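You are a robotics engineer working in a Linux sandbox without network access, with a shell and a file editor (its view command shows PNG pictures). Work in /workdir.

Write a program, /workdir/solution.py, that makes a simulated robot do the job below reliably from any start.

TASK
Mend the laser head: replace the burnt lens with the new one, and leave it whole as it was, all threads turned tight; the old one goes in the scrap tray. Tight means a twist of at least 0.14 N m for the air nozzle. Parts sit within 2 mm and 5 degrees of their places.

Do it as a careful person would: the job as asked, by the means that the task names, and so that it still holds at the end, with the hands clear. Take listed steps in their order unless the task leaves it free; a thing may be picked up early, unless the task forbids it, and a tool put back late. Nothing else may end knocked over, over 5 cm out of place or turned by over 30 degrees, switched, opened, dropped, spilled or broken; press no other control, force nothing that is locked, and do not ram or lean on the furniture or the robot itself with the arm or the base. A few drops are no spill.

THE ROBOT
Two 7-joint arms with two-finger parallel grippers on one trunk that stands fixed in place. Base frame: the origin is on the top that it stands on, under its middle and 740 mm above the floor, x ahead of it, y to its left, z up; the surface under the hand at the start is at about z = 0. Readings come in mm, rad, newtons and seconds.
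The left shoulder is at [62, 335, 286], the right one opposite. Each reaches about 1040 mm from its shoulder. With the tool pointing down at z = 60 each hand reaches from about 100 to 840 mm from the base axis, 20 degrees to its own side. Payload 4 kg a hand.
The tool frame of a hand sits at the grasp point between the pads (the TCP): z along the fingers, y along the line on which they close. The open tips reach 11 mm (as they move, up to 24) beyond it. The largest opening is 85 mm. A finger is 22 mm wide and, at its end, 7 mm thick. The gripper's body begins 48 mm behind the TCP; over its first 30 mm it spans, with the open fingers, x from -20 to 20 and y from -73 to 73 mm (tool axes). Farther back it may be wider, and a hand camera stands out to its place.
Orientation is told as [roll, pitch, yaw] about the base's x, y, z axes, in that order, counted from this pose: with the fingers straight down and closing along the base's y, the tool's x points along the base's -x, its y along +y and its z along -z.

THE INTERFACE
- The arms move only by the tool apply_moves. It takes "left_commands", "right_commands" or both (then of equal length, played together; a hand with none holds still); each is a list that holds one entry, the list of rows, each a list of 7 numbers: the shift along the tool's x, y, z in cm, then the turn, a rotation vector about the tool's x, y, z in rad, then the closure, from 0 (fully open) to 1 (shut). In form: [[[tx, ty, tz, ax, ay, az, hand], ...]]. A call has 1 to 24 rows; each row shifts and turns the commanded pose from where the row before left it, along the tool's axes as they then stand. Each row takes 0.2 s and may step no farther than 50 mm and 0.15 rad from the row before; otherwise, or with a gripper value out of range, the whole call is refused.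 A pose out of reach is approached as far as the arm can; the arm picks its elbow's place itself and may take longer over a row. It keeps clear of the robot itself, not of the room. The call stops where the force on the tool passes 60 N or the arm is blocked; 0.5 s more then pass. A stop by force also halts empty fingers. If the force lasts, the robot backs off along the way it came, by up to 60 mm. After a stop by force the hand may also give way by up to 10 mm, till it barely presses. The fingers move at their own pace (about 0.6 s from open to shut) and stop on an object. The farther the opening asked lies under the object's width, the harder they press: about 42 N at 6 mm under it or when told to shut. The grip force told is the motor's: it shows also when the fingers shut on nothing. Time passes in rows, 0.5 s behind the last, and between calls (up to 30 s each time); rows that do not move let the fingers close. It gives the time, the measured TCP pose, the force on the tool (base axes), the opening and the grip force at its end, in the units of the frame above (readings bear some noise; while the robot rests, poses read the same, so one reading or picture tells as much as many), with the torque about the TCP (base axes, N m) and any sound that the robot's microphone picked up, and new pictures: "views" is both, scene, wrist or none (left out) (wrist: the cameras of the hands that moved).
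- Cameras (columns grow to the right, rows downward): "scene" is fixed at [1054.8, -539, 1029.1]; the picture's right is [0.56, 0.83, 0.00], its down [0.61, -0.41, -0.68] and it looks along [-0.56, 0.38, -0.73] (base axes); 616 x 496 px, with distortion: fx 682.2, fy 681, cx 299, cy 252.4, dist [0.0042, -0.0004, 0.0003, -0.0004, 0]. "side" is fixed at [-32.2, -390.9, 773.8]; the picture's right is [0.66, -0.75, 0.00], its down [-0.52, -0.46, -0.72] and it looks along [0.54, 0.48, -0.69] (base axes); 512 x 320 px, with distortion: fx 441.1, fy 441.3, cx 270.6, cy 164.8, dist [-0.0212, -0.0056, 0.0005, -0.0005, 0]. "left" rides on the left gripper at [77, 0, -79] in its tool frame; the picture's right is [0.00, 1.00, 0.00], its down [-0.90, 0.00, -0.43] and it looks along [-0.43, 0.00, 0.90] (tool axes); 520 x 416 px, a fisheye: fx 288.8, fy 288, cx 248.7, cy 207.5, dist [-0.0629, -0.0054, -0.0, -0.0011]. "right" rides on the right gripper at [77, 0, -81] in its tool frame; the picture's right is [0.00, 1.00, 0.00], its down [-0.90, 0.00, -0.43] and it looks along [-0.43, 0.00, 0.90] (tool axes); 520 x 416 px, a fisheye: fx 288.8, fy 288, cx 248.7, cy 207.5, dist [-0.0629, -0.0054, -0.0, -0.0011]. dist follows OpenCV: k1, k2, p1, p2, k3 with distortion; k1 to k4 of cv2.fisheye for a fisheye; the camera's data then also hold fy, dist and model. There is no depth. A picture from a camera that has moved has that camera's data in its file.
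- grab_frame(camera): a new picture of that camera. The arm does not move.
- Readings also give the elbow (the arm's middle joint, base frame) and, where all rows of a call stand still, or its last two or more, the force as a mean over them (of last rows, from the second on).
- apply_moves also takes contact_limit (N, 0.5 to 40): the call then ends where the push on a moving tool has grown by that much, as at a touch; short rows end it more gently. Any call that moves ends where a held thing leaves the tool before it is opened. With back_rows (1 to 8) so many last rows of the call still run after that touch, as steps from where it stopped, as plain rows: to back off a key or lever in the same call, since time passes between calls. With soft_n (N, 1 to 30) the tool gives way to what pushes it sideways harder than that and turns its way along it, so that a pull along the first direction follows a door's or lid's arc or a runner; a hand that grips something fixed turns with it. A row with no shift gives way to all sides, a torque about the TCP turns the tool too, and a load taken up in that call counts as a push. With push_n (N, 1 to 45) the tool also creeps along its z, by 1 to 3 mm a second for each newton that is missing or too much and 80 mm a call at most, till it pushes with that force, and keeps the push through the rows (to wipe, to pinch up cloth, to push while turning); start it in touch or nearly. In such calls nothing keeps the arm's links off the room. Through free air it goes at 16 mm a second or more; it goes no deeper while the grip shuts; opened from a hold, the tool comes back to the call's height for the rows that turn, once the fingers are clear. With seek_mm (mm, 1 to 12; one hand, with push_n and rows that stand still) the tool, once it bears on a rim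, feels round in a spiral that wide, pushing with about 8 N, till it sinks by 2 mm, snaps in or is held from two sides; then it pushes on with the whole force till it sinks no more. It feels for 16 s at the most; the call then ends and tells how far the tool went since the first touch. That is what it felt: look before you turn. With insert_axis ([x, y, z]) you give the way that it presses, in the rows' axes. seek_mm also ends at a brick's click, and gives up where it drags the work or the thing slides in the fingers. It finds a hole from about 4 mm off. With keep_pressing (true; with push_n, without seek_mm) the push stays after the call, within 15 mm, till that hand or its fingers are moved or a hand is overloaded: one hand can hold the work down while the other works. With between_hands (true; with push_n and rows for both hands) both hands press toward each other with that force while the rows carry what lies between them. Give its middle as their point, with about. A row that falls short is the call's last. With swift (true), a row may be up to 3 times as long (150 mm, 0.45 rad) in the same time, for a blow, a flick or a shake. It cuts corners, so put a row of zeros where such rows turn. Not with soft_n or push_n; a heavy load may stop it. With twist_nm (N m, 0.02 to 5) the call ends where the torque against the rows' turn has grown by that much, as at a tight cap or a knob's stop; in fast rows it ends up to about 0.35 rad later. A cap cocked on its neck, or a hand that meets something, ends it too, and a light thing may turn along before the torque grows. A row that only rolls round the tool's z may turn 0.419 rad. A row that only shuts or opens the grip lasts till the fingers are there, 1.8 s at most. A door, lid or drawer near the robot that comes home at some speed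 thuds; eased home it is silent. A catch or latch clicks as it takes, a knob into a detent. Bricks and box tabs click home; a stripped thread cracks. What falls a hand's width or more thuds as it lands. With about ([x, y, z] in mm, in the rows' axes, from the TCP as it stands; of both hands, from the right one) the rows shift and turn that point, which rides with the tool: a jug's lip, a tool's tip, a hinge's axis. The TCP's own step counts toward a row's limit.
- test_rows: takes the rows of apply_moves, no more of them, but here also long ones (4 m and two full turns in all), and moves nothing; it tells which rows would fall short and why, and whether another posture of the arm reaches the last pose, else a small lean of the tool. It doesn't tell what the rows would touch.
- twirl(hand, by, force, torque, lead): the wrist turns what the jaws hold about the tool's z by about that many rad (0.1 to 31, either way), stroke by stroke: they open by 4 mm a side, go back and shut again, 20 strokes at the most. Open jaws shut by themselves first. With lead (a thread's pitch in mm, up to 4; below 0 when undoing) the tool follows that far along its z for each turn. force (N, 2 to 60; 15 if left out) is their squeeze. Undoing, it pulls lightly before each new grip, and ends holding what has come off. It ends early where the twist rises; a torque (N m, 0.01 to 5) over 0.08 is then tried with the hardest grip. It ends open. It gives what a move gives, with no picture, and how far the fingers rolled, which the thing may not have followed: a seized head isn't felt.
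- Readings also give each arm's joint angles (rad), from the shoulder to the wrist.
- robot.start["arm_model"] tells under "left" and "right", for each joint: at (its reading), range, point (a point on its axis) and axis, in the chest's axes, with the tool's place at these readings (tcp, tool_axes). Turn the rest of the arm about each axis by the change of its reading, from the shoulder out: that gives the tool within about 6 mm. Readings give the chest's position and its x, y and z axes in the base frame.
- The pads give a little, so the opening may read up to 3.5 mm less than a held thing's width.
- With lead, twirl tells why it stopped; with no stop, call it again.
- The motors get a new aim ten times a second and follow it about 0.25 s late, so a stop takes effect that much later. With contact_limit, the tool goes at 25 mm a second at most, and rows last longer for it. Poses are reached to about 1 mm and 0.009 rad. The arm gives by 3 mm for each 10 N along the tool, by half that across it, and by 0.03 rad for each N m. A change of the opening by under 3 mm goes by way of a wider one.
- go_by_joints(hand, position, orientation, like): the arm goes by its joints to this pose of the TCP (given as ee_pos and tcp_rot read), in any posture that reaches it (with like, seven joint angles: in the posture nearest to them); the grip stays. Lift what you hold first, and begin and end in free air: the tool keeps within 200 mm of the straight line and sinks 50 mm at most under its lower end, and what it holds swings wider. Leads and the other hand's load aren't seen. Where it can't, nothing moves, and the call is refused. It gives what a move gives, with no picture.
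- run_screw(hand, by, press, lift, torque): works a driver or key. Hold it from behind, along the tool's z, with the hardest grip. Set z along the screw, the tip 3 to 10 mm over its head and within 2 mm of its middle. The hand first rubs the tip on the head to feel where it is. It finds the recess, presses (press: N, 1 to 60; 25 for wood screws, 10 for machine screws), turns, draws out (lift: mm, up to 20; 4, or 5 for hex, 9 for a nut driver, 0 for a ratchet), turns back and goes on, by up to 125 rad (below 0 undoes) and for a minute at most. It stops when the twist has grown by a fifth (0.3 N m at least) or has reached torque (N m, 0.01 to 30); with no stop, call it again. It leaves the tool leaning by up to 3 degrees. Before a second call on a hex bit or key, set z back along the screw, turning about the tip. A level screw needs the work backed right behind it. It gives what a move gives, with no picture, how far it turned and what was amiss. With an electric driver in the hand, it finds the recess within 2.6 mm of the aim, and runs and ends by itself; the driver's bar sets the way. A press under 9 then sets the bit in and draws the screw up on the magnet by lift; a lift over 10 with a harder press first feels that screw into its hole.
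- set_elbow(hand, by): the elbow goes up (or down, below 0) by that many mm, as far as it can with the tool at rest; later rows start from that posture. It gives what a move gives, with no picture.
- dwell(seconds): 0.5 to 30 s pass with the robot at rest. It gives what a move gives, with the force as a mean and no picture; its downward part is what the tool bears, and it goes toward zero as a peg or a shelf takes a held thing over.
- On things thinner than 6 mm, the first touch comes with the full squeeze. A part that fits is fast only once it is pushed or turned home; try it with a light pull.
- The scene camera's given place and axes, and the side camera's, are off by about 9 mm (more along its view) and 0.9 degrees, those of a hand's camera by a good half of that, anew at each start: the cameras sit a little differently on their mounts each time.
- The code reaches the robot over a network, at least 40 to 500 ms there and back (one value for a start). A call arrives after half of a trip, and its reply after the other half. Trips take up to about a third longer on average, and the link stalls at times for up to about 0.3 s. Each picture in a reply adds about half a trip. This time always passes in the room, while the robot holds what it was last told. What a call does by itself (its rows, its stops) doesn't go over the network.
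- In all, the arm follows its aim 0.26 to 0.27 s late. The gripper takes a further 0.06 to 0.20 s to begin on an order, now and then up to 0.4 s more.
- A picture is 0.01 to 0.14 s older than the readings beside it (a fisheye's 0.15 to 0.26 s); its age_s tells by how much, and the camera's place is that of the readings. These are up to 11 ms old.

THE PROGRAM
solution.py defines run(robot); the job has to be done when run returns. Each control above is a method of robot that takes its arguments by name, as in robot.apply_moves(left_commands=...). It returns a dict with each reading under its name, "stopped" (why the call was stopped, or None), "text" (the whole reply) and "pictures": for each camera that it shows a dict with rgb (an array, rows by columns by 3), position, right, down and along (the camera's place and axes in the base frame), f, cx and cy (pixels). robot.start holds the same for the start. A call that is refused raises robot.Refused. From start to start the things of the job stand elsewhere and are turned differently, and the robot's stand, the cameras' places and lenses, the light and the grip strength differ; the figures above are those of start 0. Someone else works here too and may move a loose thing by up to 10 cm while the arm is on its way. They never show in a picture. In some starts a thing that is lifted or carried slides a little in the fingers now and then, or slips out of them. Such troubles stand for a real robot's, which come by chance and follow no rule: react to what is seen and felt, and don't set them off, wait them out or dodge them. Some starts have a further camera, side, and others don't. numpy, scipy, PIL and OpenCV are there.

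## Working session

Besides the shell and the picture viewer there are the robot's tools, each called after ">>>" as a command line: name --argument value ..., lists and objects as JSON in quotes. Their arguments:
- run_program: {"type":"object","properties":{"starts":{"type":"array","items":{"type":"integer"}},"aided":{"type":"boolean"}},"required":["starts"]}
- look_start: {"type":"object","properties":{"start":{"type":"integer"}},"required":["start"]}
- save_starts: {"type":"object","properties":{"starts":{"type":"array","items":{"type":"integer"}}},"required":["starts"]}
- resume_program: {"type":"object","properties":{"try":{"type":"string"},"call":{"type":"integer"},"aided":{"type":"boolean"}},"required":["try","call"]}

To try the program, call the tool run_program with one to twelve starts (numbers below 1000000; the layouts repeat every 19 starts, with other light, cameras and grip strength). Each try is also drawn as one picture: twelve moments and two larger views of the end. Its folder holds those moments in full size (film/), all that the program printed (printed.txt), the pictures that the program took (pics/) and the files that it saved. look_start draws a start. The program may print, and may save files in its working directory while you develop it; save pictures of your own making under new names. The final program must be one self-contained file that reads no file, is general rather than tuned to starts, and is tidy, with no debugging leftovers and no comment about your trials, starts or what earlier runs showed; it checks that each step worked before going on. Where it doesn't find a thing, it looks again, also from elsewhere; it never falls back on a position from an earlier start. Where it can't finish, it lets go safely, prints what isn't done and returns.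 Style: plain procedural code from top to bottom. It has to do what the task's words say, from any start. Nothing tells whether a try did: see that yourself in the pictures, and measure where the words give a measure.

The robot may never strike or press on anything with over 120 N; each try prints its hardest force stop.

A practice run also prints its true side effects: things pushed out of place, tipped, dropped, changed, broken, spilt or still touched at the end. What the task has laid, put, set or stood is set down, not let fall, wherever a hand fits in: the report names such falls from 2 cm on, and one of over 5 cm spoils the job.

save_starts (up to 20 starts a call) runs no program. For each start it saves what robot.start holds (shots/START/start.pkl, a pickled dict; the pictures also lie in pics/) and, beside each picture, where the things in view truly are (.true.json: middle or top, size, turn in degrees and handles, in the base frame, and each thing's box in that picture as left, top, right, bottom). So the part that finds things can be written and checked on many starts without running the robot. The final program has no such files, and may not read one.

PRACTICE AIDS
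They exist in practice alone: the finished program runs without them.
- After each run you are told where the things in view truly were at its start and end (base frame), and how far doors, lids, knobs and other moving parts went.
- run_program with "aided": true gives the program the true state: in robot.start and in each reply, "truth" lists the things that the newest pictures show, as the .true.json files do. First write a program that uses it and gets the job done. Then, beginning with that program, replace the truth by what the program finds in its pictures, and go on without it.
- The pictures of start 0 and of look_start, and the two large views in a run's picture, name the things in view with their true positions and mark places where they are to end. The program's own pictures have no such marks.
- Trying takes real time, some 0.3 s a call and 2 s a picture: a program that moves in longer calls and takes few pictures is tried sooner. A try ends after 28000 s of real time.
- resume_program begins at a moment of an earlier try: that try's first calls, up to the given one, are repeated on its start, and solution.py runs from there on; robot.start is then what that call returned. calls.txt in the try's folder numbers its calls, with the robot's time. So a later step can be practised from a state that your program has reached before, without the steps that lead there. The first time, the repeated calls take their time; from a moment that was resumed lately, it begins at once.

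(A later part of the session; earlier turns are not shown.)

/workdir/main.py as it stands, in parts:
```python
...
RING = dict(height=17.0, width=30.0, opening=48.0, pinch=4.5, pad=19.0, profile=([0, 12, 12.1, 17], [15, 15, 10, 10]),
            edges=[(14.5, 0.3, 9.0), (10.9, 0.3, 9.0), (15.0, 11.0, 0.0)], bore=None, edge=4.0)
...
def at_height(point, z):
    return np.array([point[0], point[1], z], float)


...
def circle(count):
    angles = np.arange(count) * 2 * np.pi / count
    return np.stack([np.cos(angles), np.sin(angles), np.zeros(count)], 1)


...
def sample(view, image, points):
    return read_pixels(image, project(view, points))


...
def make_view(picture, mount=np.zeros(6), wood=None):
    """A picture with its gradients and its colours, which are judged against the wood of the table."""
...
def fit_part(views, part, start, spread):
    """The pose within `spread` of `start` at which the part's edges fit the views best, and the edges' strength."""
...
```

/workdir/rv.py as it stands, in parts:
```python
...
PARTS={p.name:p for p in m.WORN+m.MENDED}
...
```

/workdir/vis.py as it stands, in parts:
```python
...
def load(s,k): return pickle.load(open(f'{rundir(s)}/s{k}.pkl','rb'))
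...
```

```bash
cd /workdir && sed -n 830,1225p main.py
```

```text
    """Set the held part on a free spot: upright if the hand can lean that far, else pointing another way."""
    leans = lean_in_hand(np.eye(3), job.hold_axis) - np.array([0, 1, -1, 2, -2]) * np.pi / 2
    choice = np.argmax((leans > LEANS[0] - 0.3) & (leans < LEANS[-1] + 0.3))
    lean = np.clip(leans[choice], LEANS[0], LEANS[-1])
    part, across, taken = job.held, tool_pose()[1][:, 1], []

    def awkward(axes):
        return 50 * np.linalg.norm(axes[:, 0] * [1, 1, 0] - across) if choice else 0.0

    for _ in range(4):
        taken.append(free_spot(taken))
        axes = carry_to(taken[-1], 18.0, [lean], part.opening, awkward=awkward)
        if set_down(0.0):
            note_lying(part, held_top(), axes @ job.hold_axis)
            let_go()
            rise(part.pinch + 35)
            return
        rise(30.0)
    raise Stuck(f'no free spot was found for the {part.name}')


def lift_off_stack():
    """Draw the gripped top part straight up until it is clear of the rest."""
    part = job.stack.pop()
    rise(8.0, 2.0)
    for _ in range(2):
        rise(max(stack_top() + 15 - (held_top()[2] - part.height), 0), 5.0)
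        if part is not NOZZLE or sits_as_gripped():
            break


def grip_top_ring():
    part = job.stack[-1]
    top = at_height(job.head, part.seat)
    position, axes = grasp_pose(part, top, leans=(0.0,), without=('head',))
    set_opening(part.opening)
    travel(position + 35 * UP, axes)
    if is_at(look(), part, top, 3.0):
        settle(position + 14 * UP, axes, 1.0)
        if not lower_to(position, 4.0, 6.0):
            settle(position, axes)
            if grip(part, top):
                return
    raise Mishap()


def put_on_head():
    """Lower the held part into its seat and let go; tell whether it went in."""
    part = job.held
    top = at_height(job.head, part.seat)
    depth = stack_top() - (part.seat - part.height)
    if part is NOZZLE:
        rise(30.0)
        if not sits_as_gripped():
            return False
    lean = lean_in_hand(np.eye(3), job.hold_axis)
    axes = carry_to(top - part.height * UP, depth + 16, [lean], part.opening, without=('head',))
    for _ in range(3):
        if not sits_as_gripped():
            break
        position = top - axes @ job.hold_top
        settle(position + (depth + 3) * UP, axes)
        dbg('  above', held_top() - top)  #D
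        for _ in range(2):
            lower_to(position - 3 * UP)
            dbg('  down', held_top() - top, job.now['right_wrist_force'])  #D
            if held_top()[2] < top[2] + 1.3:
                break
        else:
            play([[0.0] * 6 + [job.closure]] * 2, push_n=8, seek_mm=3, insert_axis=[float(v) for v in axes.T @ -UP])
            dbg('SEEK', part.name, held_top() - top, job.now['right_wrist_force'], job.now['text'][-200:])  #D
        if held_top()[2] < top[2] + 1.3:
            let_go()
            job.stack.append(part)
            return True
        move(at_height(tool_pose()[0], position[2] + depth + 12), step=4.0)
    return False


# ---------------------------------------------------------------- the thread

def roll(angle, step, **options):
    """Turn the tool about its own axis, clockwise from above; give the angle turned and whether it was stopped."""
    yaw = tilt_and_yaw(tool_pose()[1])[1]
    count = int(abs(angle) / step) + 1
    turned, stopped = 0.0, None
    for first in range(0, count, 24):
        rows = min(count - first, 24)
        stopped = play([[0.0] * 5 + [angle / count, job.closure]] * rows, **options)
        before, yaw = yaw, tilt_and_yaw(tool_pose()[1])[1]
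        turned += wrap(before - yaw - np.sign(angle) * 2.5) + np.sign(angle) * 2.5
        if stopped:
            break
    dbg('  roll', angle, turned, stopped, job.now['right_torque'][2], tool_pose()[0], job.now['right_wrist_force'], 'j7', job.now['right_joint angles'][6], job.now['right_elbow'])  #D
    return turned, bool(stopped)


def nozzle_top():
    return at_height(job.head, NOZZLE_TOP + THREAD_LENGTH * np.clip(job.undone / THREAD_ANGLE, 0, 1))


def straddle_nozzle(top, wrist):
    """Set the open fingers around the nozzle on the head, with the last joint near `wrist`."""
    position = top - NOZZLE.pinch * UP
    job.held = None
    set_opening(NOZZLE.opening)
    if np.linalg.norm(tool_pose()[0] - position) > 12:
        axes = upright_axes(position, wrist)
        travel(top + 35 * UP, axes)
        settle(top + 25 * UP, axes, 1.0)
        if lower_to(position, 8.0, 8.0):
            raise Stuck('the fingers did not get around the air nozzle')
    else:
        roll(np.clip(job.now['right_joint angles'][6] - wrist, -STROKE, STROKE), 0.4)
    settle(position, tool_axes(tilt_and_yaw(tool_pose()[1])[1]), 0.7)


def grip_nozzle(wrist):
    straddle_nozzle(nozzle_top(), wrist)
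    if not grip(NOZZLE, nozzle_top()):
        raise Mishap()


def turn_nozzle(angle, step, **options):
    """Turn the gripped nozzle and keep count of it; tell whether the turn was stopped."""
    turned, stopped = roll(angle, step, **options)
    job.undone -= turned
    return stopped


def comes_off():
    """Pull lightly at the nozzle; tell whether it rose freely."""
    position, free = tool_pose()[0], upward_force()
    move(position + 8 * UP, step=1.0, contact_limit=6)
    dbg('  pull', tool_pose()[0] - position, job.now['right_wrist_force'], job.now['stopped'])  #D
    if tool_pose()[0][2] > position[2] + 6 and upward_force() > free - 4:
        return True
    move(position)
    return False


def unscrew_nozzle():
    """Undo the nozzle until a light pull lifts it; it stays in the fingers."""
    for _ in range(16):
        grip_nozzle(-STROKE / 2)
        left = THREAD_ANGLE + 0.4 - job.undone
        if job.undone < 1:
            turn_nozzle(-0.6, 0.1)
            stopped = turn_nozzle(0.6 - STROKE, 0.4)
        elif left > STROKE + 0.5:
            stopped = turn_nozzle(-STROKE, 0.4, twist_nm=0.15)
        else:
            stopped = turn_nozzle(-np.clip(left, 0.8, STROKE), 0.15, twist_nm=0.12)
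        if (stopped or job.undone > THREAD_ANGLE) and comes_off():
            job.hold_top, job.undone = np.array([0.0, 0.0, -NOZZLE.pinch]), THREAD_ANGLE
            return
    raise Stuck('the air nozzle did not come off')


def turns_tight():
    """Go on turning in small steps; tell whether the twist came up to a tight thread's."""
    for _ in range(16):
        if job.now['right_torque'][2] > TIGHT_TWIST:
            return True
        turn_nozzle(0.04, 0.05)
    return False


# ---------------------------------------------------------------- the steps

def park_left_arm(head):
    """Swing the left arm outward, upper arm upright, until it leaves room over the head."""
    here = np.array(job.now['left_ee_pos']) - LEFT_SHOULDER
    needed = np.arcsin(np.clip((head[1] + 260 - LEFT_SHOULDER[1]) / 310, -0.3, 0.7))
    bearing = float(max(needed, np.arctan2(here[1], here[0])))
    position = at_height(LEFT_SHOULDER + 310 * np.array([np.cos(bearing), np.sin(bearing), 0]), 450)
    try:
        note(job.robot.go_by_joints(hand='left', position=position.tolist(), orientation=[0.0, 0.0, bearing + 0.7],
                                    like=[-bearing, 0.0, 0.0, 1.4, 0.0, 1.74, 2.45]))
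    except job.robot.Refused as refusal:
        dbg('PARK REFUSED', refusal)  #D
        shift = DOWN.T @ (position - job.now['left_ee_pos']) / 10
        note(job.robot.apply_moves(left_commands=[[[*map(float, shift / 16), 0.0, 0.0, 0.0, 0.0]] * 16]))
    dbg('left', job.now['left_ee_pos'], job.now['left_elbow'], job.now['stopped'])  #D


def view_from(position, roll, shift=0.0):
    """A view with the tool upright at a position, or shifted so that the camera comes nearer to being over it."""
    axes = upright_axes(position, roll)
    travel(position - shift * axes[:, 0], axes)
    return look()


def find_head():
    """Find the head, then use the nozzle's tip to learn how the hand camera sits on its mount."""
    views = [make_view(picture) for picture in job.robot.start['pictures'].values()]
    refuted = []
    for lookout in ([300, -50, 340], [480, -100, 340], [280, 120, 340], [400, -250, 340]):
        for view in views:
            add_to_map(view)
        points, score = head_likeness(views, MAP_MIDDLE, 420)
        for place in refuted:
            score[gap(points, place) < 60] *= 0.3
        place = best_cell(points, score)[0]
        park_left_arm(place)
        high = [view_from(place + 300 * UP, roll) for roll in (1.6, -1.6)]
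        job.wood_tone = high[0]['wood tone']
        job.head = at_height(best_cell(*head_likeness(high, place, 44))[0], NOZZLE_TOP)
        dbg('head', place, job.head)  #D
        low = [view_from(at_height(job.head, z), roll, shift) for z, roll, shift in
               ((240, -1.6, 40), (178, -1.6, 0), (178, 0, 50), (178, 0, 0), (178, 1.6, 0), (178, 1.6, 60), (250, 1.6, 0))]
        tip, mount, error = calibrate(low, job.head)
        dbg('calibrated', tip, mount[:3], mount[3:] * 1000, error)  #D
        if error < 0.7:
            job.head, job.mount = tip, mount
            for wrist in (1.6, -1.6):
                straddle_nozzle(tip + 5 * UP, wrist)
                low.append(look())
            tip, mount, error = calibrate(low, job.head, mount)
            dbg('calibrated', tip, mount[:3], mount[3:] * 1000, error)  #D
            job.head, job.mount = tip, mount
            survey([dict(view, pose=camera_pose(view, mount)) for view in high + low])
            return
        job.head = None
        refuted.append(place)
        views += [high[0], view_from(np.array(lookout, float), 0.0)]
    raise Stuck('the laser head was not found')


def survey(views):
    """Map the table anew from calibrated views, and note where the tray and the new lens are."""
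    job.bare[:] = False
    for view in views:
        add_to_map(view)
    for view in views:
        job.tray = see_tray(view) if job.tray is None else job.tray
        if NEW_LENS.name not in job.lying:
            pose = see_part(view, NEW_LENS, job.head, 350.0)
            if pose is not None and axis_of(pose)[2] == 1:
                note_lying(NEW_LENS, pose[:3])
    dbg_map()  #D


def take_stock():
    """After a mishap, see what is still on the head, take off what sits there askew, and find what has fallen."""
    set_opening(RING['opening'])
    rise(30.0)
    if job.lost is not None:
        job.stack.append(job.lost)
    job.lost = None
    while job.stack:
        part = job.stack[-1]
        seat = at_height(job.head, part.seat)
        view = look_at(seat, 110.0)
        slack = 22.0 if part is NOZZLE else 8.0
        pose, strength, match = see_standing(view, part, *colour_match(view, part, seat + (slack - 4) * UP, 18.0))
        dbg('ON HEAD', part.name, pose, strength, match)  #D
        if strength < part.edge - 0.5 or match < 0.4:
            job.missing.append(job.stack.pop())
            continue
        job.lying.pop(part.name, None)
        pose = look_closely(part, pose[:3], view, slack, ('head',))
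        if pose is None:
            job.missing.append(job.stack.pop())
        elif axis_of(pose)[2] == 1 and gap(pose, seat) < 2 and -5 < pose[2] - seat[2] < 1.5:
            break
        elif pick_up(part, pose, ('head',)):
            lift_off_stack()
            put_on_table()
        else:
            raise Mishap()
    while job.missing:
        find_part(job.missing[-1])
        job.missing.pop()
    job.in_doubt = False


def take_off_top():
    """Take the top part off the head; the burnt lens stays in the hand, the others are stood on the table."""
    if job.stack[-1] is NOZZLE:
        unscrew_nozzle()
    else:
        grip_top_ring()
    lift_off_stack()
    if job.held is not BURNT_LENS:
        put_on_table()


def scrap_burnt_lens():
    """Lay the burnt lens in the middle of the tray and see that it lies there."""
    if job.held is None:
        pick_from_table(BURNT_LENS)
    find_tray()
    carry_to(at_height(job.tray.mean(0), TRAY_FLOOR), 25.0, LEANS, BURNT_LENS.width + 10)
    if not set_down(TRAY_FLOOR):
        rise(30.0)
        return
    note_lying(BURNT_LENS, held_top())
    let_go(10.0)
    rise(50.0)
    find_part(BURNT_LENS)
    inside = cv2.pointPolygonTest(job.tray[:, :2].astype(np.float32), job.lying[BURNT_LENS.name][:2], True)
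    dbg('  inside', inside)  #D
    job.scrapped = inside > 12


def fit_next_part():
    """Take the next part from the table and seat it. A grip that is in doubt is taken anew from the table."""
    part = MENDED[len(job.stack)]
    if not pick_from_table(part):
        put_on_table()
    elif put_on_head():
        if part is not NOZZLE:
            rise(32.0)
            if not is_at(look(), part, at_height(job.head, part.seat), 2.5):
                raise Mishap()
    else:
        put_on_table()
        job.misses += 1
        if job.misses % 2 == 0 and job.stack:
            raise Mishap()


def tighten_nozzle():
    """Run the nozzle down its thread until the twist shows that it is tight. One that sits wrong is taken off."""
    for _ in range(12):
        grip_nozzle(STROKE / 2)
        left = job.undone - 1.5
        angle, step = (min(left, STROKE), 0.4) if left > 0.5 else (STROKE - 1, 0.1)
        if turn_nozzle(angle, step, twist_nm=0.1) and turns_tight():
            break
    dbg('undone', job.undone)  #D
    seated = job.now['right_torque'][2] > TIGHT_TWIST and job.undone < 2.5
    job.undone = 0.0 if seated else job.undone
    let_go()
    rise(75.0)
    job.tight = seated and is_at(look(), NOZZLE, job.head, 2.0)
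    if not job.tight:
        take_off_top()
        raise Mishap()


def steps_left():
    """What remains to be done, going by what is on the head and in the tray."""
    worn = job.stack[::-1] if BURNT_LENS in job.stack else []
    steps = [('find the laser head', find_head)] if job.head is None else []
    if job.in_doubt:
        steps.append(('see where the parts are', take_stock))
    steps += [(f'take the {part.name} off', take_off_top) for part in worn]
    if not job.scrapped:
        steps.append(('put the burnt lens in the scrap tray', scrap_burnt_lens))
    steps += [(f'fit the {part.name}', fit_next_part) for part in MENDED[len(job.stack) - len(worn):]]
    if not job.tight:
        steps.append(('turn the air nozzle tight', tighten_nozzle))
    return steps


def clear_hand():
    """Put down what is still held, open the fingers and lift the hand away."""
    try:
        if job.held is not None and job.held not in job.stack:
            put_on_table()
    except (Mishap, Stuck, job.robot.Refused):
        lower_to(at_height(tool_pose()[0], 20.0), 5.0)
    if job.held is not None:
        let_go()
    rise(max(240 - tool_pose()[0][2], 0), 30.0)


def run(robot):
    vars(job).update(robot=robot, now=dict(robot.start), closure=0.0, mount=np.zeros(6), wood_tone=None,
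                     bare=np.zeros(map_points().shape[:2], bool), head=None, tray=None, lying={}, held=None,
                     stack=list(WORN), undone=0.0, scrapped=False, tight=False,
                     in_doubt=False, lost=None, missing=[], misses=0)
    dbg_resume()  #D
    for _ in range(MOST_STEPS):
        if not steps_left():
            break
        name, step = steps_left()[0]
        try:
            dbg_step(name)  #D
            step()
        except Mishap:
            dbg('MISHAP', name)  #D
            job.in_doubt = True
        except (Stuck, robot.Refused) as trouble:
            print(f'Could not {name}: {trouble}.')
            break
    clear_hand()
    undone = '; '.join(name for name, _ in steps_left())
    print(f'Not done: {undone}.' if undone else 'The laser head is mended.')
```

```bash
cd /workdir && cat ed.py rv.py mkset.py t9.py build.py dev.py summ.py; ls runs | tail -30
```

```text
def sub(a,b,f='main.py'):
    s=open(f).read(); assert s.count(a)==1,(s.count(a),a[:70]); open(f,'w').write(s.replace(a,b))
def fn(name,b,f='main.py'):
    s=open(f).read(); i=s.index('\ndef '+name+'(')+1
    j=s.find('\n\n\n',i); j=len(s) if j<0 else j
    open(f,'w').write(s[:i]+b.strip('\n')+s[j:] if b.strip() else s[:i]+s[j+3:])
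import main as m, numpy as np, glob, json, pickle, cv2, re, os
from vis import save
np.set_printoptions(precision=2,suppress=True,linewidth=200)
m.dbg=lambda *a:print('    ',*[round(float(x),3) if isinstance(x,(float,np.floating)) else x for x in a])
m.dbg_map=lambda:None
PARTS={p.name:p for p in m.WORN+m.MENDED}
def rd(r): return r if '/' in str(r) else sorted(glob.glob(f'runs/{r}*'))[0]
def pics(r):
    r=rd(r); L=open(r+'/trace.txt').read().split('\n'); out={}
    fs=[f for f in sorted(glob.glob(r+'/pics/*_right.png'),key=lambda f:int(os.path.basename(f).split('_')[0])) if '/000_' not in f]
    ns=[]; last=None
    for l in L:
        if ' pic ' in l: ns.append((int(l.split()[0]),last))
        elif ' p [' in l: last=l
    fs=fs[len(fs)-len(ns):] if len(fs)>len(ns) else fs
    return {n:(f,l) for (n,l),f in zip(ns,fs)}
def picture(f):
    j=json.load(open(f[:-4]+'.json')); j=j.get('camera',j) if isinstance(j.get('camera'),dict) else j
    p={k:(np.array(v) if isinstance(v,list) else v) for k,v in j.items()}
    p['rgb']=cv2.imread(f)[...,::-1].copy(); return p
def state(r,n=10**6):
    fs=[f for f in sorted(glob.glob(rd(r)+'/state_*.pkl')) if int(f[-7:-4])<=n]
    st=pickle.load(open(fs[-1],'rb')); vars(m.job).update(st); m.job.stack=[PARTS[n] for n in st.get('stack',[])]; m.job.held=PARTS.get(st['held']); m.job.lying={k:(v if len(v)==4 else [*v[:2],15,v[2]]) for k,v in st['lying'].items()}; return st
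def view(r,n,mount=None):
    st=state(r); f,l=pics(r)[n]
    v=m.make_view(picture(f),st['mount'] if mount is None else mount,st['wood_tone'])
    g=re.search(r' p (\[.*?\]) r (\[.*?\])',l); v['p']=np.array(eval(g[1])); v['R']=m.Rotation.from_euler('xyz',eval(g[2])).as_matrix()@m.DOWN
    return v
def overlay(v,part,pose,half=50,sc=4):
    c=m.project(v,pose[:3]-[0,0,5]); x0,y0=int(c[0])-half,int(c[1])-half
    A=np.array([[sc,0,-sc*x0],[0,sc,-sc*y0]],float); im=cv2.warpAffine(v['rgb'],A,(2*half*sc,2*half*sc),flags=cv2.INTER_CUBIC)
    ax=m.turn([*pose[3:],0])
    for r,d,s in part.edges:
        for q in m.project(v,pose[:3]-d*ax[:,2]+r*m.circle(24)@ax.T): cv2.circle(im,(int(round((q[0]-x0)*sc)),int(round((q[1]-y0)*sc))),1,(255,0,255),-1)
    return im
# collect ring views with truth from aided runs
from rv import *
import sys
out=[]
names={'new lens':'new lens','spacer':'spacer ring','air ring':'air ring','burnt lens':'burnt lens','air nozzle':'air nozzle'}
for r in sorted(sum((glob.glob(f'runs/{p}_*') for p in sys.argv[1:]),[])):
    P=pics(r); ks=list(P); T={}; TT={}
    for l in open(r+'/trace.txt'):
        if ' pic ' in l: T.update(eval(l.split(' pic ')[1])); TT[int(l.split()[0])]=dict(T)
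    st=state(r); 
    def V(n):
        v=view(r,n); return {k:v[k] for k in ('rgb','position','right','down','along','f','fy','cx','cy','dist','model','p','R')}
    part=None
    for l in open(r+'/log.txt'):
        if not l[:4].strip().isdigit(): continue
        n=int(l.split()[0])
        if g:=re.search(r'(?:see|ON HEAD) (new lens|spacer|air ring|burnt lens|air nozzle)',l): part=g[1]
        kind=None
        if 'two views' in l: kind='two'; vs=[V(ks[ks.index(n)-1]),V(n)]
        elif g:=re.search(r'  (is_at|hold) (new lens|spacer|air ring|burnt lens|air nozzle)',l): kind=g[1]; part=g[2]; vs=[V(n)]
        if kind: out.append(dict(run=r,n=n,kind=kind,part=part,views=vs,truth=TT[n].get(names[part]),head=st['head'],mount=st['mount'],wood=st['wood_tone'],line=l))
pickle.dump(out,open('set.pkl','wb')); print(len(out))
from rv import *
S=pickle.load(open('set.pkl','rb'))
def mv(s): return [m.make_view(v,s['mount'],s['wood']) for v in s['views']]
rs=np.arange(6,16.6,0.3); ds=np.arange(-1,13,0.5); ims=[]
for name in ('new lens','spacer','air ring'):
    for half in (0,1):
        acc=np.zeros((len(ds),len(rs)))
        ss=[s for s in S if s['kind']=='is_at' and s['part']==name]
        for s in ss:
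            v=mv(s)[0]; top=m.at_height(s['head'],PARTS[name].seat); c=m.circle(36)
            near=(c@(v['pose'][0]-top)>0)==bool(half)
            for i,d in enumerate(ds):
                ring=top-d*m.UP+rs[:,None,None]*c[None]
                acc[i]+=np.log1p(np.linalg.norm(m.contrast_across(v,ring),axis=-1))[:,near].mean(1)/len(ss)
        from scipy import ndimage as N
        pk=[(round(rs[j],1),ds[i],round(acc[i,j],2)) for i,j in zip(*np.where((acc==N.maximum_filter(acc,5))&(acc>2.1)))]
        print(name,'near' if half else 'far',len(ss),str(pk).replace('np.float64','').replace('(','').replace(')',''))
def cue(v,top):
    g=v['rgb'].astype(np.float32).mean(-1); c=m.circle(24)
    b=lambda r:np.median(m.sample(v,g,(top+r*c)[None]))
    return np.log((b(12.5)+8)/(b(9.3)+8))
for name in ('new lens','spacer','air ring'):
    a=[]
    for s in S:
        if s['kind']=='two' and s['part']==name and s['truth'] and s['truth'][1]<20:
            v=mv(s)[0]; top=m.fit_part([v],PARTS[name],[*s['truth'][0][:2],s['truth'][0][2]+8,0,0],[2,2,0,0,0])[0][:3]; a.append(cue(v,top))
    print(name,np.sort(a))
rec=pickle.load(open('runs/026_start7/rec.pkl','rb')); st=state('runs/021_start7',148)
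for r in rec:
    if r['tag']=='down' and r['k']<3:
        v=m.make_view(r['pic'],st['mount'],st['wood_tone']); top=m.fit_part([v],PARTS[r['part']],[*r['truth']['centre'][:2],17,0,0],[3,3,0,0,0])[0][:3]
        print(r['part'],round(cue(v,top),2),end='; ')
import sys,re
src=open('/workdir/main.py').read()
if sys.argv[1]=='final':
    out=''.join(l for l in src.splitlines(True) if not l.rstrip().endswith('#D'))
else:
    out=src+open('/workdir/dev.py').read().replace('__RESUME__',repr((sys.argv[2],)) if len(sys.argv)>2 else 'None')
    if sys.argv[1].endswith('.py'): out+=open(sys.argv[1]).read()
compile(out,'solution.py','exec')
open('/workdir/solution.py','w').write(out)


# ======== development hooks
import pickle, time, traceback
np.set_printoptions(precision=2, suppress=True, linewidth=200)
RESUME = __RESUME__
_log = []
def dbg(*a):
    s = ' '.join(('%.3f' % x if isinstance(x, (float, np.floating)) else str(x)) for x in a)
    with open('log.txt', 'a') as f: f.write('%4d %s\n' % (job.robot.n, s))
    if s[:1].isupper() or s.startswith('end'): print('%4d %s' % (job.robot.n, s[:110]))
def dbg_map():
    im = np.stack([job.bare * 255, (job.to_tall > 0) * 255, job.bare * 255], -1).astype(np.uint8)
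    cv2.imwrite('map.png', im[::-1, ::-1])
PARTS = {p.name: p for p in WORN + MENDED}
def dbg_resume():
    if RESUME:
        st = pickle.load(open(RESUME[0], 'rb'))
        job.robot.n = st.pop('n')
        vars(job).update(st)
        job.held, job.lost = PARTS.get(job.held), PARTS.get(job.lost)
        job.stack, job.missing = [PARTS[n] for n in job.stack], [PARTS[n] for n in job.missing]
def dbg_step(name):
    st = {k: v for k, v in vars(job).items() if k not in ('robot', 'now')}
    for k in ('held', 'lost'): st[k] = st[k] and st[k].name
    for k in ('stack', 'missing'): st[k] = [p.name for p in st[k]]
    st['n'] = job.robot.n
    pickle.dump(st, open('state_%03d.pkl' % job.robot.n, 'wb'))
    dbg('==', name, 't', job.now['t'], 'real', round(time.time() - job.robot.t0))
class Proxy:
    def __init__(self, robot):
        self.r = robot; self.n = 0; self.start = robot.start; self.Refused = robot.Refused; self.t0 = time.time()
        self.f = open('trace.txt', 'w'); self.last = {}
    def __getattr__(self, name):
        def call(**kw):
            r = getattr(self.r, name)(**kw); self.n += 1
            rows = kw.get('right_commands')
            o = {k: v for k, v in kw.items() if 'commands' not in k}
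            if name == 'test_rows': self.f.write('%d test %s\n' % (self.n, r['text'][:150].replace('\n', ' ')))
            elif name == 'grab_frame':
                T = {t['name']: (t.get('centre'), t.get('tilt')) for t in r.get('truth', [])}
                self.f.write('%d pic %s\n' % (self.n, {k: v for k, v in T.items() if self.last.get(k) != v})); self.last.update(T)
            else:
                self.f.write('%d %s %s %s t %s p %s r %s F %s Tz %s w %s j7 %s el %s %s\n' % (self.n, name[:5], len(rows[0]) if rows else '', o or '', r.get('t'), r.get('right_ee_pos'), r.get('right_tcp_rot'), r.get('right_wrist_force'), r.get('right_torque', [0] * 3)[2], r.get('right_grip_width'), r.get('right_joint angles', [0] * 7)[6], r.get('right_elbow', [0] * 3)[2], r.get('stopped') or ''))
                snd = [l for l in r['text'].split('\n') if 'sound' in l.lower() or 'heard' in l.lower()]
                if snd: dbg('SOUND', snd)
                if r.get('stopped') and name == 'apply_moves' and 'contact_limit' not in kw and 'twist_nm' not in kw: dbg('STOP', r['stopped'])
            self.f.flush()
            return r
        return call
_run = run
def run(robot):
    p = Proxy(robot)
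    try: _run(p)
    except Exception: print(traceback.format_exc())
    dbg('end t', job.now['t'], 'real', round(time.time() - p.t0))
import sys,glob,re
for d in sorted(glob.glob('runs/%s_*'%sys.argv[1])):
    try: L=open(d+'/log.txt').read().split('\n')
    except: continue
    T=open(d+'/trace.txt').read().split('\n')
    F=[(max(map(abs,eval(g[1]))),l.split()[0]) for l in T if (g:=re.search(r' F (\[.*?\])',l))]
    el=min(float(g[1]) for l in T if (g:=re.search(r' el (\S+)',l)))
    print(d[5:],'maxF',max(F),'elbow',el,'steps',sum('==' in l for l in L),[l.split('undone')[1] for l in L if ' undone ' in l], [l[5:] for l in L if l[5:8]=='end'])
016_start14
016_start15
016_start16
016_start17
016_start9
018_start7
019_start7
020_start7
021_start11
021_start12
021_start18
021_start7
022_start18
023_start18
024_start7
025_start7
026_start7
027_start7
028_start0
028_start1
028_start10
028_start11
028_start12
028_start13
028_start18
028_start2
028_start3
028_start4
028_start6
028_start8
```

```bash
cd /workdir && cat t7.py; python - <<'E'
import pickle
rec=pickle.load(open('runs/026_start7/rec.pkl','rb'))
for r in rec: print(r['part'],r['tag'],r['k'],r['truth'] and (r['truth']['centre'],r['truth'].get('tilt')),[round(x) for x in r['pic']['position']])
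E
grep -h "  tray" runs/028_*/log.txt | awk '{$1="";print}' | sed 's/\[ */[/g' | awk -F'] ' '{print $2"]", $3}' | sort | uniq | head -70 | column -c 200
```

```text
from rv import *
import time
m.dbg=lambda *a:L.append(' '.join(str(round(float(x),2) if isinstance(x,(float,np.floating)) else x) for x in a))
rec=pickle.load(open('runs/026_start7/rec.pkl','rb'))
st=state('runs/021_start7',148); m.job.lying={}
for r in rec:
    if r['k'] in (1,2): continue
    v=m.make_view(r['pic'],st['mount'],st['wood_tone']); L=[]; t=time.time()
    p=m.see_part(v,PARTS[r['part']],v['pose'][0],min(1.2*v['pose'][0][2],360))
    print(r['part'],r['tag'],r['k'],r['truth']['centre'],r['axis'][:2],'->',None if p is None else (p[:3]-PARTS[r['part']].height/2*m.axis_of(p),m.axis_of(p)),[l.split(']')[-1] for l in L],round(time.time()-t,1))
print()
state('runs/021_start12',230); m.job.stack=m.MENDED[:3]
for n in (231,235,260,264,281,285,294,298):
    v=view('runs/021_start12',n); L=[]; m.job.stack=m.MENDED[:3]; t=time.time()
    p=m.see_part(v,m.NOZZLE,v['pose'][0],300); print(n,p,[l.split(']')[-1] for l in L],round(time.time()-t,1))
air nozzle side 0 ([204.0, 149.0, 21.0], 90) [194, 156, 252]
air nozzle side 1 ([204.0, 149.0, 21.0], 90) [194, 156, 252]
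air nozzle side 2 ([204.0, 149.0, 21.0], 90) [199, 144, 192]
air nozzle side 3 ([204.0, 149.0, 21.0], 90) [202, 152, 381]
new lens side 0 ([332.0, 55.0, 15.0], 88) [336, 49, 252]
new lens side 1 ([332.0, 55.0, 15.0], 88) [331, 61, 251]
new lens side 2 ([332.0, 55.0, 15.0], 88) [339, 50, 192]
new lens side 3 ([332.0, 55.0, 15.0], 88) [338, 59, 382]
spacer side 0 ([360.0, -41.0, 15.0], 88) [368, -33, 253]
spacer side 1 ([360.0, -41.0, 15.0], 88) [363, -36, 251]
spacer side 2 ([360.0, -41.0, 15.0], 88) [374, -42, 194]
spacer side 3 ([360.0, -41.0, 15.0], 88) [373, -33, 382]
air ring side 0 ([452.0, -92.0, 15.0], 90) [459, -85, 253]
air ring side 1 ([452.0, -92.0, 15.0], 90) [450, -86, 252]
air ring side 2 ([452.0, -92.0, 15.0], 90) [462, -94, 192]
air ring side 3 ([452.0, -92.0, 15.0], 90) [462, -86, 382]
new lens down 0 ([332.0, 124.0, 9.0], 180) [330, 130, 253]
new lens down 1 ([332.0, 124.0, 9.0], 180) [326, 123, 252]
new lens down 2 ([332.0, 124.0, 9.0], 180) [339, 125, 192]
new lens down 3 ([332.0, 124.0, 9.0], 180) [333, 131, 380]
spacer down 0 ([363.0, -36.0, 9.0], 180) [358, -29, 253]
spacer down 1 ([363.0, -36.0, 9.0], 180) [356, -34, 252]
spacer down 2 ([363.0, -36.0, 9.0], 180) [370, -35, 191]
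spacer down 3 ([363.0, -36.0, 9.0], 180) [365, -28, 383]
air ring down 0 ([330.0, -103.0, 9.0], 180) [330, -95, 251]
air ring down 1 ([330.0, -103.0, 9.0], 180) [325, -99, 252]
air ring down 2 ([330.0, -103.0, 9.0], 180) [338, -99, 192]
air ring down 3 ([330.0, -103.0, 9.0], 180) [332, -96, 383]bash: column: command not found
```

```bash
cd /workdir && grep -h "  tray" runs/028_*/log.txt | python -c "
import sys,re
o=[]
for l in sys.stdin:
    n=re.findall(r'-?\d+\.?\d*',l); a,b=sorted(map(float,n[3:5])); o.append((round(a),round(b),round(float(n[-1])/a/b,2)))
print(sorted(o))"; ls runs/027_start7 | head -30; grep -n "two views\|overturned\|==" runs/027_start7/log.txt | cut -c1-120 | head -40; grep -h "overturned" -B1 runs/028_start{2,12}/log.txt | cut -c1-110 | head -60
```

```text
[(76, 107, 0.77), (82, 96, 0.79), (82, 118, 0.96), (83, 109, 0.98), (83, 110, 0.67), (83, 113, 0.87), (83, 113, 0.98), (83, 116, 0.81), (83, 116, 0.91), (83, 118, 0.91), (83, 119, 0.9), (84, 88, 0.88), (84, 101, 0.83), (84, 108, 0.98), (84, 108, 0.98), (84, 108, 0.99), (84, 109, 0.93), (84, 109, 0.93), (84, 109, 0.93), (84, 109, 0.95), (84, 109, 0.95), (84, 109, 0.97), (84, 109, 0.97), (84, 109, 0.98), (84, 109, 0.98), (84, 109, 0.98), (84, 109, 0.98), (84, 109, 0.98), (84, 109, 0.98), (84, 109, 0.98), (84, 109, 0.98), (84, 109, 0.99), (84, 111, 0.77), (84, 112, 0.87), (84, 113, 0.81), (84, 116, 0.77), (84, 116, 0.88), (84, 117, 0.89), (84, 119, 0.91), (84, 121, 0.89), (85, 109, 0.98), (85, 110, 0.95), (85, 112, 0.96), (85, 114, 0.84), (85, 115, 0.9), (86, 89, 0.86), (86, 110, 0.98), (86, 111, 0.97), (86, 112, 0.83), (86, 117, 0.61), (86, 117, 0.77), (87, 108, 0.96), (87, 113, 0.97), (89, 122, 0.87), (97, 122, 0.83)]
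calls.txt
film
film.png
log.txt
pics
printed.txt
solution.py
state_1013.pkl
state_1033.pkl
state_1051.pkl
state_1071.pkl
state_1093.pkl
state_1114.pkl
state_1133.pkl
state_1151.pkl
state_1169.pkl
state_1188.pkl
state_1207.pkl
state_1225.pkl
state_1245.pkl
state_1263.pkl
state_1281.pkl
state_1300.pkl
state_1318.pkl
state_1336.pkl
state_1355.pkl
state_1374.pkl
state_1392.pkl
state_1410.pkl
state_1429.pkl
1: 408 == fit the new lens t 578.900 real 0
6: 417   two views [332.1  124.1   12.13   0.04  -0.01] 7.529 match 0.195
7: 417   overturned [332.   124.67  17.31  -0.02  -0.03] 8.168
12: 431 == fit the new lens t 613.300 real 25
20: 451 == fit the new lens t 645.300 real 50
28: 471 == fit the new lens t 679.900 real 79
32: 480   two views [331.88 124.49  15.76  -0.01  -0.03] 7.183 match 0.992
33: 480   overturned [331.72 124.59  20.54  -0.03  -0.08] 7.063
40: 499 == fit the spacer t 713.800 real 115
44: 508   two views [363.27 -35.53  12.18   0.05   0.04] 7.309 match 0.998
45: 508   overturned [363.09 -35.29  17.51   0.02   0.02] 8.320
50: 527 == fit the spacer t 755.300 real 150
58: 545 == fit the spacer t 778.100 real 168
66: 564 == fit the spacer t 802.000 real 188
74: 582 == fit the spacer t 824.000 real 206
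82: 603 == fit the spacer t 849.400 real 229
90: 622 == fit the spacer t 872.400 real 252
98: 640 == fit the spacer t 894.700 real 276
106: 658 == fit the spacer t 918.500 real 299
114: 677 == fit the spacer t 943.500 real 325
122: 696 == fit the spacer t 966.700 real 343
130: 714 == fit the spacer t 989.900 real 364
138: 732 == fit the spacer t 1013.400 real 383
146: 750 == fit the spacer t 1036.200 real 404
154: 768 == fit the spacer t 1059.800 real 424
162: 786 == fit the spacer t 1083.100 real 449
170: 804 == fit the spacer t 1106.300 real 475
178: 824 == fit the spacer t 1130.800 real 501
186: 843 == fit the spacer t 1153.400 real 527
194: 861 == fit the spacer t 1176.300 real 550
202: 879 == fit the spacer t 1199.300 real 569
210: 897 == fit the spacer t 1223.100 real 588
218: 915 == fit the spacer t 1245.900 real 607
226: 937 == fit the spacer t 1271.800 real 633
234: 955 == fit the spacer t 1294.500 real 651
242: 974 == fit the spacer t 1318.500 real 671
250: 994 == fit the spacer t 1343.100 real 694
258:1013 == fit the spacer t 1366.100 real 716
266:1033 == fit the spacer t 1390.300 real 740
274:1051 == fit the spacer t 1412.800 real 763
 169   two views [211.41 143.73  11.03  -0.4   -0.45] 6.762 match 0.996
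 169   overturned [213.55 142.76  14.51  -0.2   -0.2 ] 6.936
--
 233   two views [237.37 188.36  11.13   0.21  -0.44] 6.287 match 0.982
 233   overturned [240.14 187.36  14.64   0.2   -0.08] 6.657
--
 300   two views [234.6  187.88  15.65   0.1   -0.01] 7.104 match 0.988
 300   overturned [238.14 187.08  13.85   0.2   -0.2 ] 6.707
--
 325   two views [280.09 268.73  15.66  -0.01  -0.04] 7.433 match 0.998
 325   overturned [279.72 268.6   20.32  -0.02  -0.1 ] 7.030
--
 351   two views [379.74 -36.76  15.34   0.01  -0.04] 6.681 match 1.000
 351   overturned [378.54 -36.1   21.38  -0.05  -0.11] 6.431
--
 158   two views [495.91 -16.82  13.99  -0.02   0.05] 6.436 match 1.000
 158   overturned [493.55 -14.07  12.13  -0.05   0.2 ] 6.797
--
 200   two views [439.67   7.91  14.72  -0.15  -0.03] 7.146 match 0.991
 200   overturned [439.66  10.71  14.34   0.2    0.2 ] 6.748
--
 223   two views [439.83  10.33  15.42   0.05   0.  ] 6.684 match 0.997
 223   overturned [439.3   13.78  14.16   0.2    0.06] 7.021
--
 251   two views [443.58 -64.26  15.89  -0.03  -0.  ] 7.726 match 1.000
 251   overturned [444.05 -65.11  21.61   0.07   0.04] 6.906
--
 281   two views [ 475.77 -128.11   15.94   -0.05    0.  ] 7.569 match 1.000
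 281   overturned [ 475.77 -127.56   20.51   -0.04   -0.  ] 6.602
```

```bash
cd /workdir && cat > t10.py <<'E'
from rv import *
from types import SimpleNamespace as NS
S=pickle.load(open('set.pkl','rb'))
def mv(s): return [m.make_view(v,s['mount'],s['wood']) for v in s['views']]
def cue(v,top):
    g=v['rgb'].astype(np.float32).mean(-1); c=m.circle(24)
    b=lambda r:np.median(m.sample(v,g,(top+r*c)[None]))
    return np.log((b(12.5)+8)/(b(9.3)+8))
var=dict(old=m.RING['edges'],two=[(14.8,0.5,9.0),(10.6,0.6,9.0)])
for s in S:
    if s['kind']=='two' and s['part']!='air nozzle':
        vs=mv(s); t=s['truth']; part=PARTS[s['part']]
        if not t: continue
        c=np.array(t[0]); out=f"{s['run'][5:]:11} {s['n']:4} {s['part']:9} z{c[2]:.0f} tilt{t[1]}"
        for k,e in var.items():
            p,st=m.fit_part(vs,NS(edges=e,bore=None),[c[0]+1,c[1]-1,c[2]+10.5,0,0],[4,4,8,0,0])
            out+=f" | {p[0]-c[0]:5.1f} {p[1]-c[1]:5.1f} {p[2]-c[2]-8.5:5.1f} s{st:.1f}"
        wood=m.sample(vs[0],vs[0]['wood'],m.at_height(p,0)+np.array([22,25,28])[:,None,None]*m.circle(36)).mean()
        print(out,'cue %.2f'%cue(vs[0],p[:3]),'wood %.2f'%wood)
E
python t10.py | sort -k3,4 -s
```

```text
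028_start0   216 air ring  z9 tilt0 |  -0.3  -0.3  -1.3 s7.6 |  -0.6  -0.5  -0.8 s6.6 cue 0.48 wood 1.00
028_start1   222 air ring  z9 tilt0 |   0.2   0.2  -2.0 s7.1 |   0.4  -0.1  -1.4 s6.1 cue 0.36 wood 1.00
028_start10  249 air ring  z9 tilt0 |   0.2  -0.2  -0.8 s7.2 |   0.1  -0.4  -0.7 s6.3 cue 0.50 wood 1.00
028_start12  281 air ring  z9 tilt0 |  -0.2  -0.2  -1.7 s6.8 |  -0.3  -0.4  -1.9 s6.1 cue 0.57 wood 1.00
028_start13  224 air ring  z9 tilt0 |  -0.3   0.2  -1.8 s7.1 |  -0.2  -0.0  -1.9 s6.1 cue 0.46 wood 1.00
028_start18  214 air ring  z9 tilt0 |   0.7  -0.1  -1.9 s6.3 |   0.8  -0.0  -1.5 s5.8 cue 0.62 wood 1.00
028_start2   351 air ring  z9 tilt0 |  -0.3  -0.7  -2.1 s6.7 |  -0.3  -0.7  -1.8 s6.0 cue 0.56 wood 1.00
028_start3   278 air ring  z9 tilt0 |   0.6   0.3  -1.6 s7.6 |   0.4   0.2  -1.2 s6.5 cue 0.50 wood 1.00
028_start4   243 air ring  z9 tilt0 |   0.6  -0.1  -0.3 s7.7 |   0.5  -0.2   0.0 s6.8 cue 0.52 wood 1.00
028_start4   326 air ring  z103 tilt0 |   0.0   0.3  -0.6 s6.9 |   0.5   0.0  -1.4 s6.2 cue 0.53 wood 0.00
028_start6   224 air ring  z9 tilt0 |  -0.2  -0.3  -1.2 s6.7 |  -0.1  -0.3  -0.8 s5.9 cue 0.43 wood 1.00
028_start8   153 air ring  z103 tilt0 |   0.4  -0.7  -0.4 s6.6 |   0.3  -0.6  -0.6 s5.9 cue 0.59 wood 0.00
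028_start3   141 burnt lens z79 tilt0 |   0.1   0.2  -1.2 s5.9 |   0.1   0.1  -1.2 s5.1 cue 0.50 wood 0.00
027_start7   417 new lens  z9 tilt180 |   0.2   0.3  -5.3 s7.1 |  -0.0  -0.0  -5.4 s6.8 cue 0.07 wood 1.00
027_start7   480 new lens  z9 tilt0 |  -0.1   0.6  -1.7 s7.2 |   0.1   0.5  -1.5 s7.0 cue 0.67 wood 1.00
028_start0   160 new lens  z9 tilt0 |  -0.4  -0.1  -1.6 s7.5 |  -0.5  -0.0  -1.7 s7.1 cue 0.53 wood 1.00
028_start1   167 new lens  z9 tilt0 |   0.0  -0.6  -1.0 s7.7 |   0.1  -0.5  -0.8 s7.1 cue 0.45 wood 1.00
028_start10  166 new lens  z13 tilt0 |   0.1  -0.4  -1.3 s7.4 |  -0.1  -0.6  -1.2 s7.0 cue 0.50 wood 0.60
028_start10  192 new lens  z9 tilt0 |   0.3  -0.6  -1.3 s7.8 |   0.4  -0.4  -0.9 s6.6 cue 0.53 wood 1.00
028_start12  158 new lens  z9 tilt0 |  -1.0   0.1  -3.4 s6.3 |  -1.1   0.2  -2.9 s6.1 cue 0.63 wood 0.98
028_start12  200 new lens  z9 tilt0 |  -0.2  -0.3  -2.6 s6.4 |  -0.2  -0.4  -2.0 s6.2 cue 0.61 wood 1.00
028_start12  223 new lens  z9 tilt0 |  -0.0   0.1  -1.4 s6.7 |  -0.2   0.3  -1.2 s6.5 cue 0.57 wood 1.00
028_start13  166 new lens  z9 tilt0 |   0.2  -0.5  -2.1 s6.7 |   0.1  -0.4  -1.6 s6.4 cue 0.40 wood 1.00
028_start18  160 new lens  z9 tilt0 |   0.3  -1.0  -0.6 s7.9 |   0.4  -0.9  -0.4 s7.2 cue 0.67 wood 1.00
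028_start2   169 new lens  z9 tilt0 |  -0.4  -0.4  -1.9 s6.7 |  -0.3  -0.4  -1.5 s6.6 cue 0.57 wood 1.00
028_start2   233 new lens  z9 tilt0 |  -0.5   0.0  -2.1 s6.5 |  -0.5   0.0  -1.7 s6.2 cue 0.60 wood 1.00
028_start2   300 new lens  z9 tilt0 |  -0.3  -0.1  -1.8 s6.6 |  -0.3  -0.0  -1.9 s6.3 cue 0.56 wood 1.00
028_start3   198 new lens  z9 tilt0 |   0.3   0.1  -1.3 s6.8 |   0.6  -0.1  -0.9 s6.5 cue 0.55 wood 0.97
028_start4   178 new lens  z9 tilt0 |   0.9  -0.2  -0.3 s7.4 |   0.7  -0.3  -0.6 s6.9 cue 0.53 wood 1.00
028_start6   167 new lens  z9 tilt0 |  -0.9  -0.0  -2.1 s6.4 |  -0.7   0.2  -1.9 s6.3 cue 0.49 wood 1.00
028_start3   225 spacer    z13 tilt0 |  -0.4   0.5  -1.4 s7.1 |  -0.3   0.5  -1.4 s6.3 cue 0.38 wood 0.19
027_start7   508 spacer    z9 tilt180 |   0.2   0.5  -5.3 s6.5 |   0.5   0.2  -5.5 s5.6 cue 0.01 wood 1.00
028_start0   189 spacer    z9 tilt0 |  -0.1   0.0  -1.5 s7.8 |  -0.0  -0.2  -1.2 s6.7 cue 0.44 wood 1.00
028_start1   194 spacer    z9 tilt0 |   0.2  -0.0  -0.9 s7.4 |   0.2  -0.5  -0.0 s6.4 cue 0.27 wood 1.00
028_start10  222 spacer    z9 tilt0 |   0.6  -0.6  -1.6 s7.5 |   0.6  -0.5   0.1 s6.3 cue 0.36 wood 1.00
028_start12  251 spacer    z9 tilt0 |  -0.4  -0.4  -1.7 s7.2 |  -0.4  -0.4  -1.6 s6.4 cue 0.52 wood 1.00
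028_start13  196 spacer    z9 tilt0 |  -0.6   0.5  -2.1 s7.2 |  -0.5   0.6  -2.1 s6.3 cue 0.42 wood 1.00
028_start18  189 spacer    z9 tilt0 |   0.7  -0.1  -1.3 s7.0 |   0.7  -0.0  -1.2 s6.3 cue 0.47 wood 1.00
028_start2   325 spacer    z9 tilt0 |   0.1  -0.3  -1.6 s7.4 |   0.1  -0.4  -1.4 s6.5 cue 0.53 wood 1.00
028_start3   245 spacer    z9 tilt0 |  -0.4   0.3  -1.1 s7.8 |  -0.8   0.3  -0.7 s6.7 cue 0.34 wood 1.00
028_start4   212 spacer    z9 tilt0 |   0.3   0.6  -0.8 s7.6 |   0.3   0.6  -0.6 s6.6 cue 0.42 wood 1.00
028_start6   195 spacer    z9 tilt0 |   0.0  -0.1  -0.9 s7.8 |  -0.1  -0.2  -0.6 s6.7 cue 0.41 wood 1.00
```

```bash
cd /workdir && for k in "is_at air nozzle" "hold air nozzle" "see air nozzle" "is_at new lens" "is_at spacer" "is_at air ring" "is_at burnt" "hold new lens" "hold spacer" "hold air ring"; do echo "$k: $(grep -h "$k" runs/028_*/log.txt | sed 's/.*edge //' | awk '{print $1}' | sort -n | awk '{printf "%.1f ",$1}')"; done; grep -h "ON HEAD" runs/028_*/log.txt | cut -c1-100; grep -h -A1 "see air nozzle" runs/028_*/log.txt | grep -c fallen; grep -h "hold air nozzle" runs/028_*/log.txt | sed 's/.*shift//' | cut -c1-50 | paste - - - 
```

```text
is_at air nozzle: 10.6 10.8 10.9 11.0 11.0 11.4 11.4 11.5 12.3 13.6 
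hold air nozzle: 3.7 10.3 10.5 10.9 11.2 11.2 11.3 11.4 11.4 11.5 11.5 11.6 11.6 11.7 11.7 11.7 11.8 11.9 11.9 12.1 12.1 12.1 12.2 12.3 12.4 12.4 12.4 12.5 12.7 13.1 13.1 13.4 13.4 13.6 13.8 14.3 
see air nozzle: 10.3 10.6 10.6 10.6 10.9 10.9 11.0 11.3 11.3 11.5 11.5 11.6 11.6 11.9 
is_at new lens: 8.4 8.4 8.4 8.5 8.7 8.8 9.0 9.5 9.5 9.5 
is_at spacer: 8.0 8.0 8.1 8.2 8.2 8.2 8.4 8.5 8.5 8.5 8.5 8.6 8.6 8.6 8.7 8.7 8.8 8.9 9.2 9.2 9.2 
is_at air ring: 7.5 7.8 7.8 7.9 7.9 7.9 8.0 8.1 8.2 8.2 8.2 8.2 8.3 8.3 8.4 8.4 8.4 8.4 9.0 9.2 9.4 
is_at burnt: 7.0 7.0 7.1 7.3 7.4 7.4 7.4 7.6 7.7 7.8 8.0 
hold new lens: 7.8 7.9 8.0 8.3 8.5 9.0 9.3 9.4 9.7 9.9 
hold spacer: 7.3 7.7 7.7 7.8 7.8 8.6 8.6 8.6 9.2 9.4 
hold air ring: 7.5 7.8 7.9 8.0 8.1 8.1 8.3 8.7 8.8 9.8 
 132 ON HEAD spacer None 0.000 0.000
 136 ON HEAD burnt lens [288.11 178.12  91.     0.     0.  ] 4.548 0.835
 312 ON HEAD air nozzle [325.87  -0.95 160.     0.     0.  ] 8.182 0.714
 321 ON HEAD air ring [321.16 -12.88 115.     0.     0.  ] 5.882 0.962
 119 ON HEAD air nozzle [248.82 120.19 160.     0.     0.  ] 7.079 0.656
 139 ON HEAD air nozzle [249.27 119.61 160.     0.     0.  ] 7.264 0.674
 148 ON HEAD air ring [238.15 128.83 115.     0.     0.  ] 5.258 0.962
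0
 [ 1.37  0.16 -0.  ] lean 0.020 edge 11.887	 [ 0.87 -0.51  0.  ] lean 0.004 edge 13.572	 [ 0.77  0.3  -0.  ] lean 0.004 edge 13.363
 [0.73 0.37 0.  ] lean 0.036 edge 12.441	 [-0.27 -0.14 -0.  ] lean 0.008 edge 11.515	 [-0.47  0.   -0.  ] lean -0.002 edge 11.319
 [-2.19 -0.11  0.01] lean -0.047 edge 11.203	 [-0.04  0.39  0.  ] lean -0.008 edge 10.491	 [0.38 0.35 0.  ] lean 0.016 edge 10.264
 [-2.12 -0.02 -0.01] lean -0.040 edge 13.095	 [-0.11 -0.51  0.  ] lean -0.020 edge 13.355	 [-0.29  0.41 -0.  ] lean 0.000 edge 11.457
 [-0.5 -0.2 -0. ] lean 0.006 edge 11.632	 [ 0.22 -0.25  0.  ] lean -0.005 edge 11.693	 [-1.07 -0.11  0.  ] lean 0.000 edge 11.184
 [-1.33 -0.16  0.  ] lean -0.032 edge 11.431	 [-0.25 -0.04 -0.  ] lean 0.016 edge 12.115	 [-0.85  0.55  0.  ] lean 0.011 edge 13.145
 [-1.1   0.08  0.  ] lean -0.001 edge 12.327	 [-0.13  0.03  0.  ] lean 0.021 edge 11.759	 [-0.32 -0.09 -0.  ] lean -0.002 edge 11.670
 [-0.01  0.01 -0.  ] lean 0.005 edge 11.702	 [ 0.38 -0.07 -0.  ] lean 0.055 edge 12.107	 [-0.16 -0.01  0.  ] lean -0.006 edge 12.404
 [-0.59 -0.12  0.  ] lean -0.007 edge 12.129	 [-0.46  0.04  0.  ] lean 0.009 edge 12.694	 [-1.91  0.06 -0.01] lean -0.068 edge 11.420
 [ 0.21 -0.08  0.  ] lean 0.004 edge 11.574	 [ 7.56  0.27 -0.01] lean -0.196 edge 3.660	 [-0.53  0.42  0.  ] lean 0.003 edge 12.515
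 [-0.68 -0.06 -0.  ] lean 0.008 edge 12.449	 [-0.89 -0.16 -0.  ] lean 0.009 edge 12.189	 [ 0.83  0.1  -0.  ] lean 0.035 edge 11.894
 [-0.41 -0.03 -0.  ] lean -0.008 edge 13.812	 [-0.15  0.02  0.  ] lean 0.017 edge 14.340	 [-0.06  0.24  0.  ] lean 0.031 edge 10.927
```

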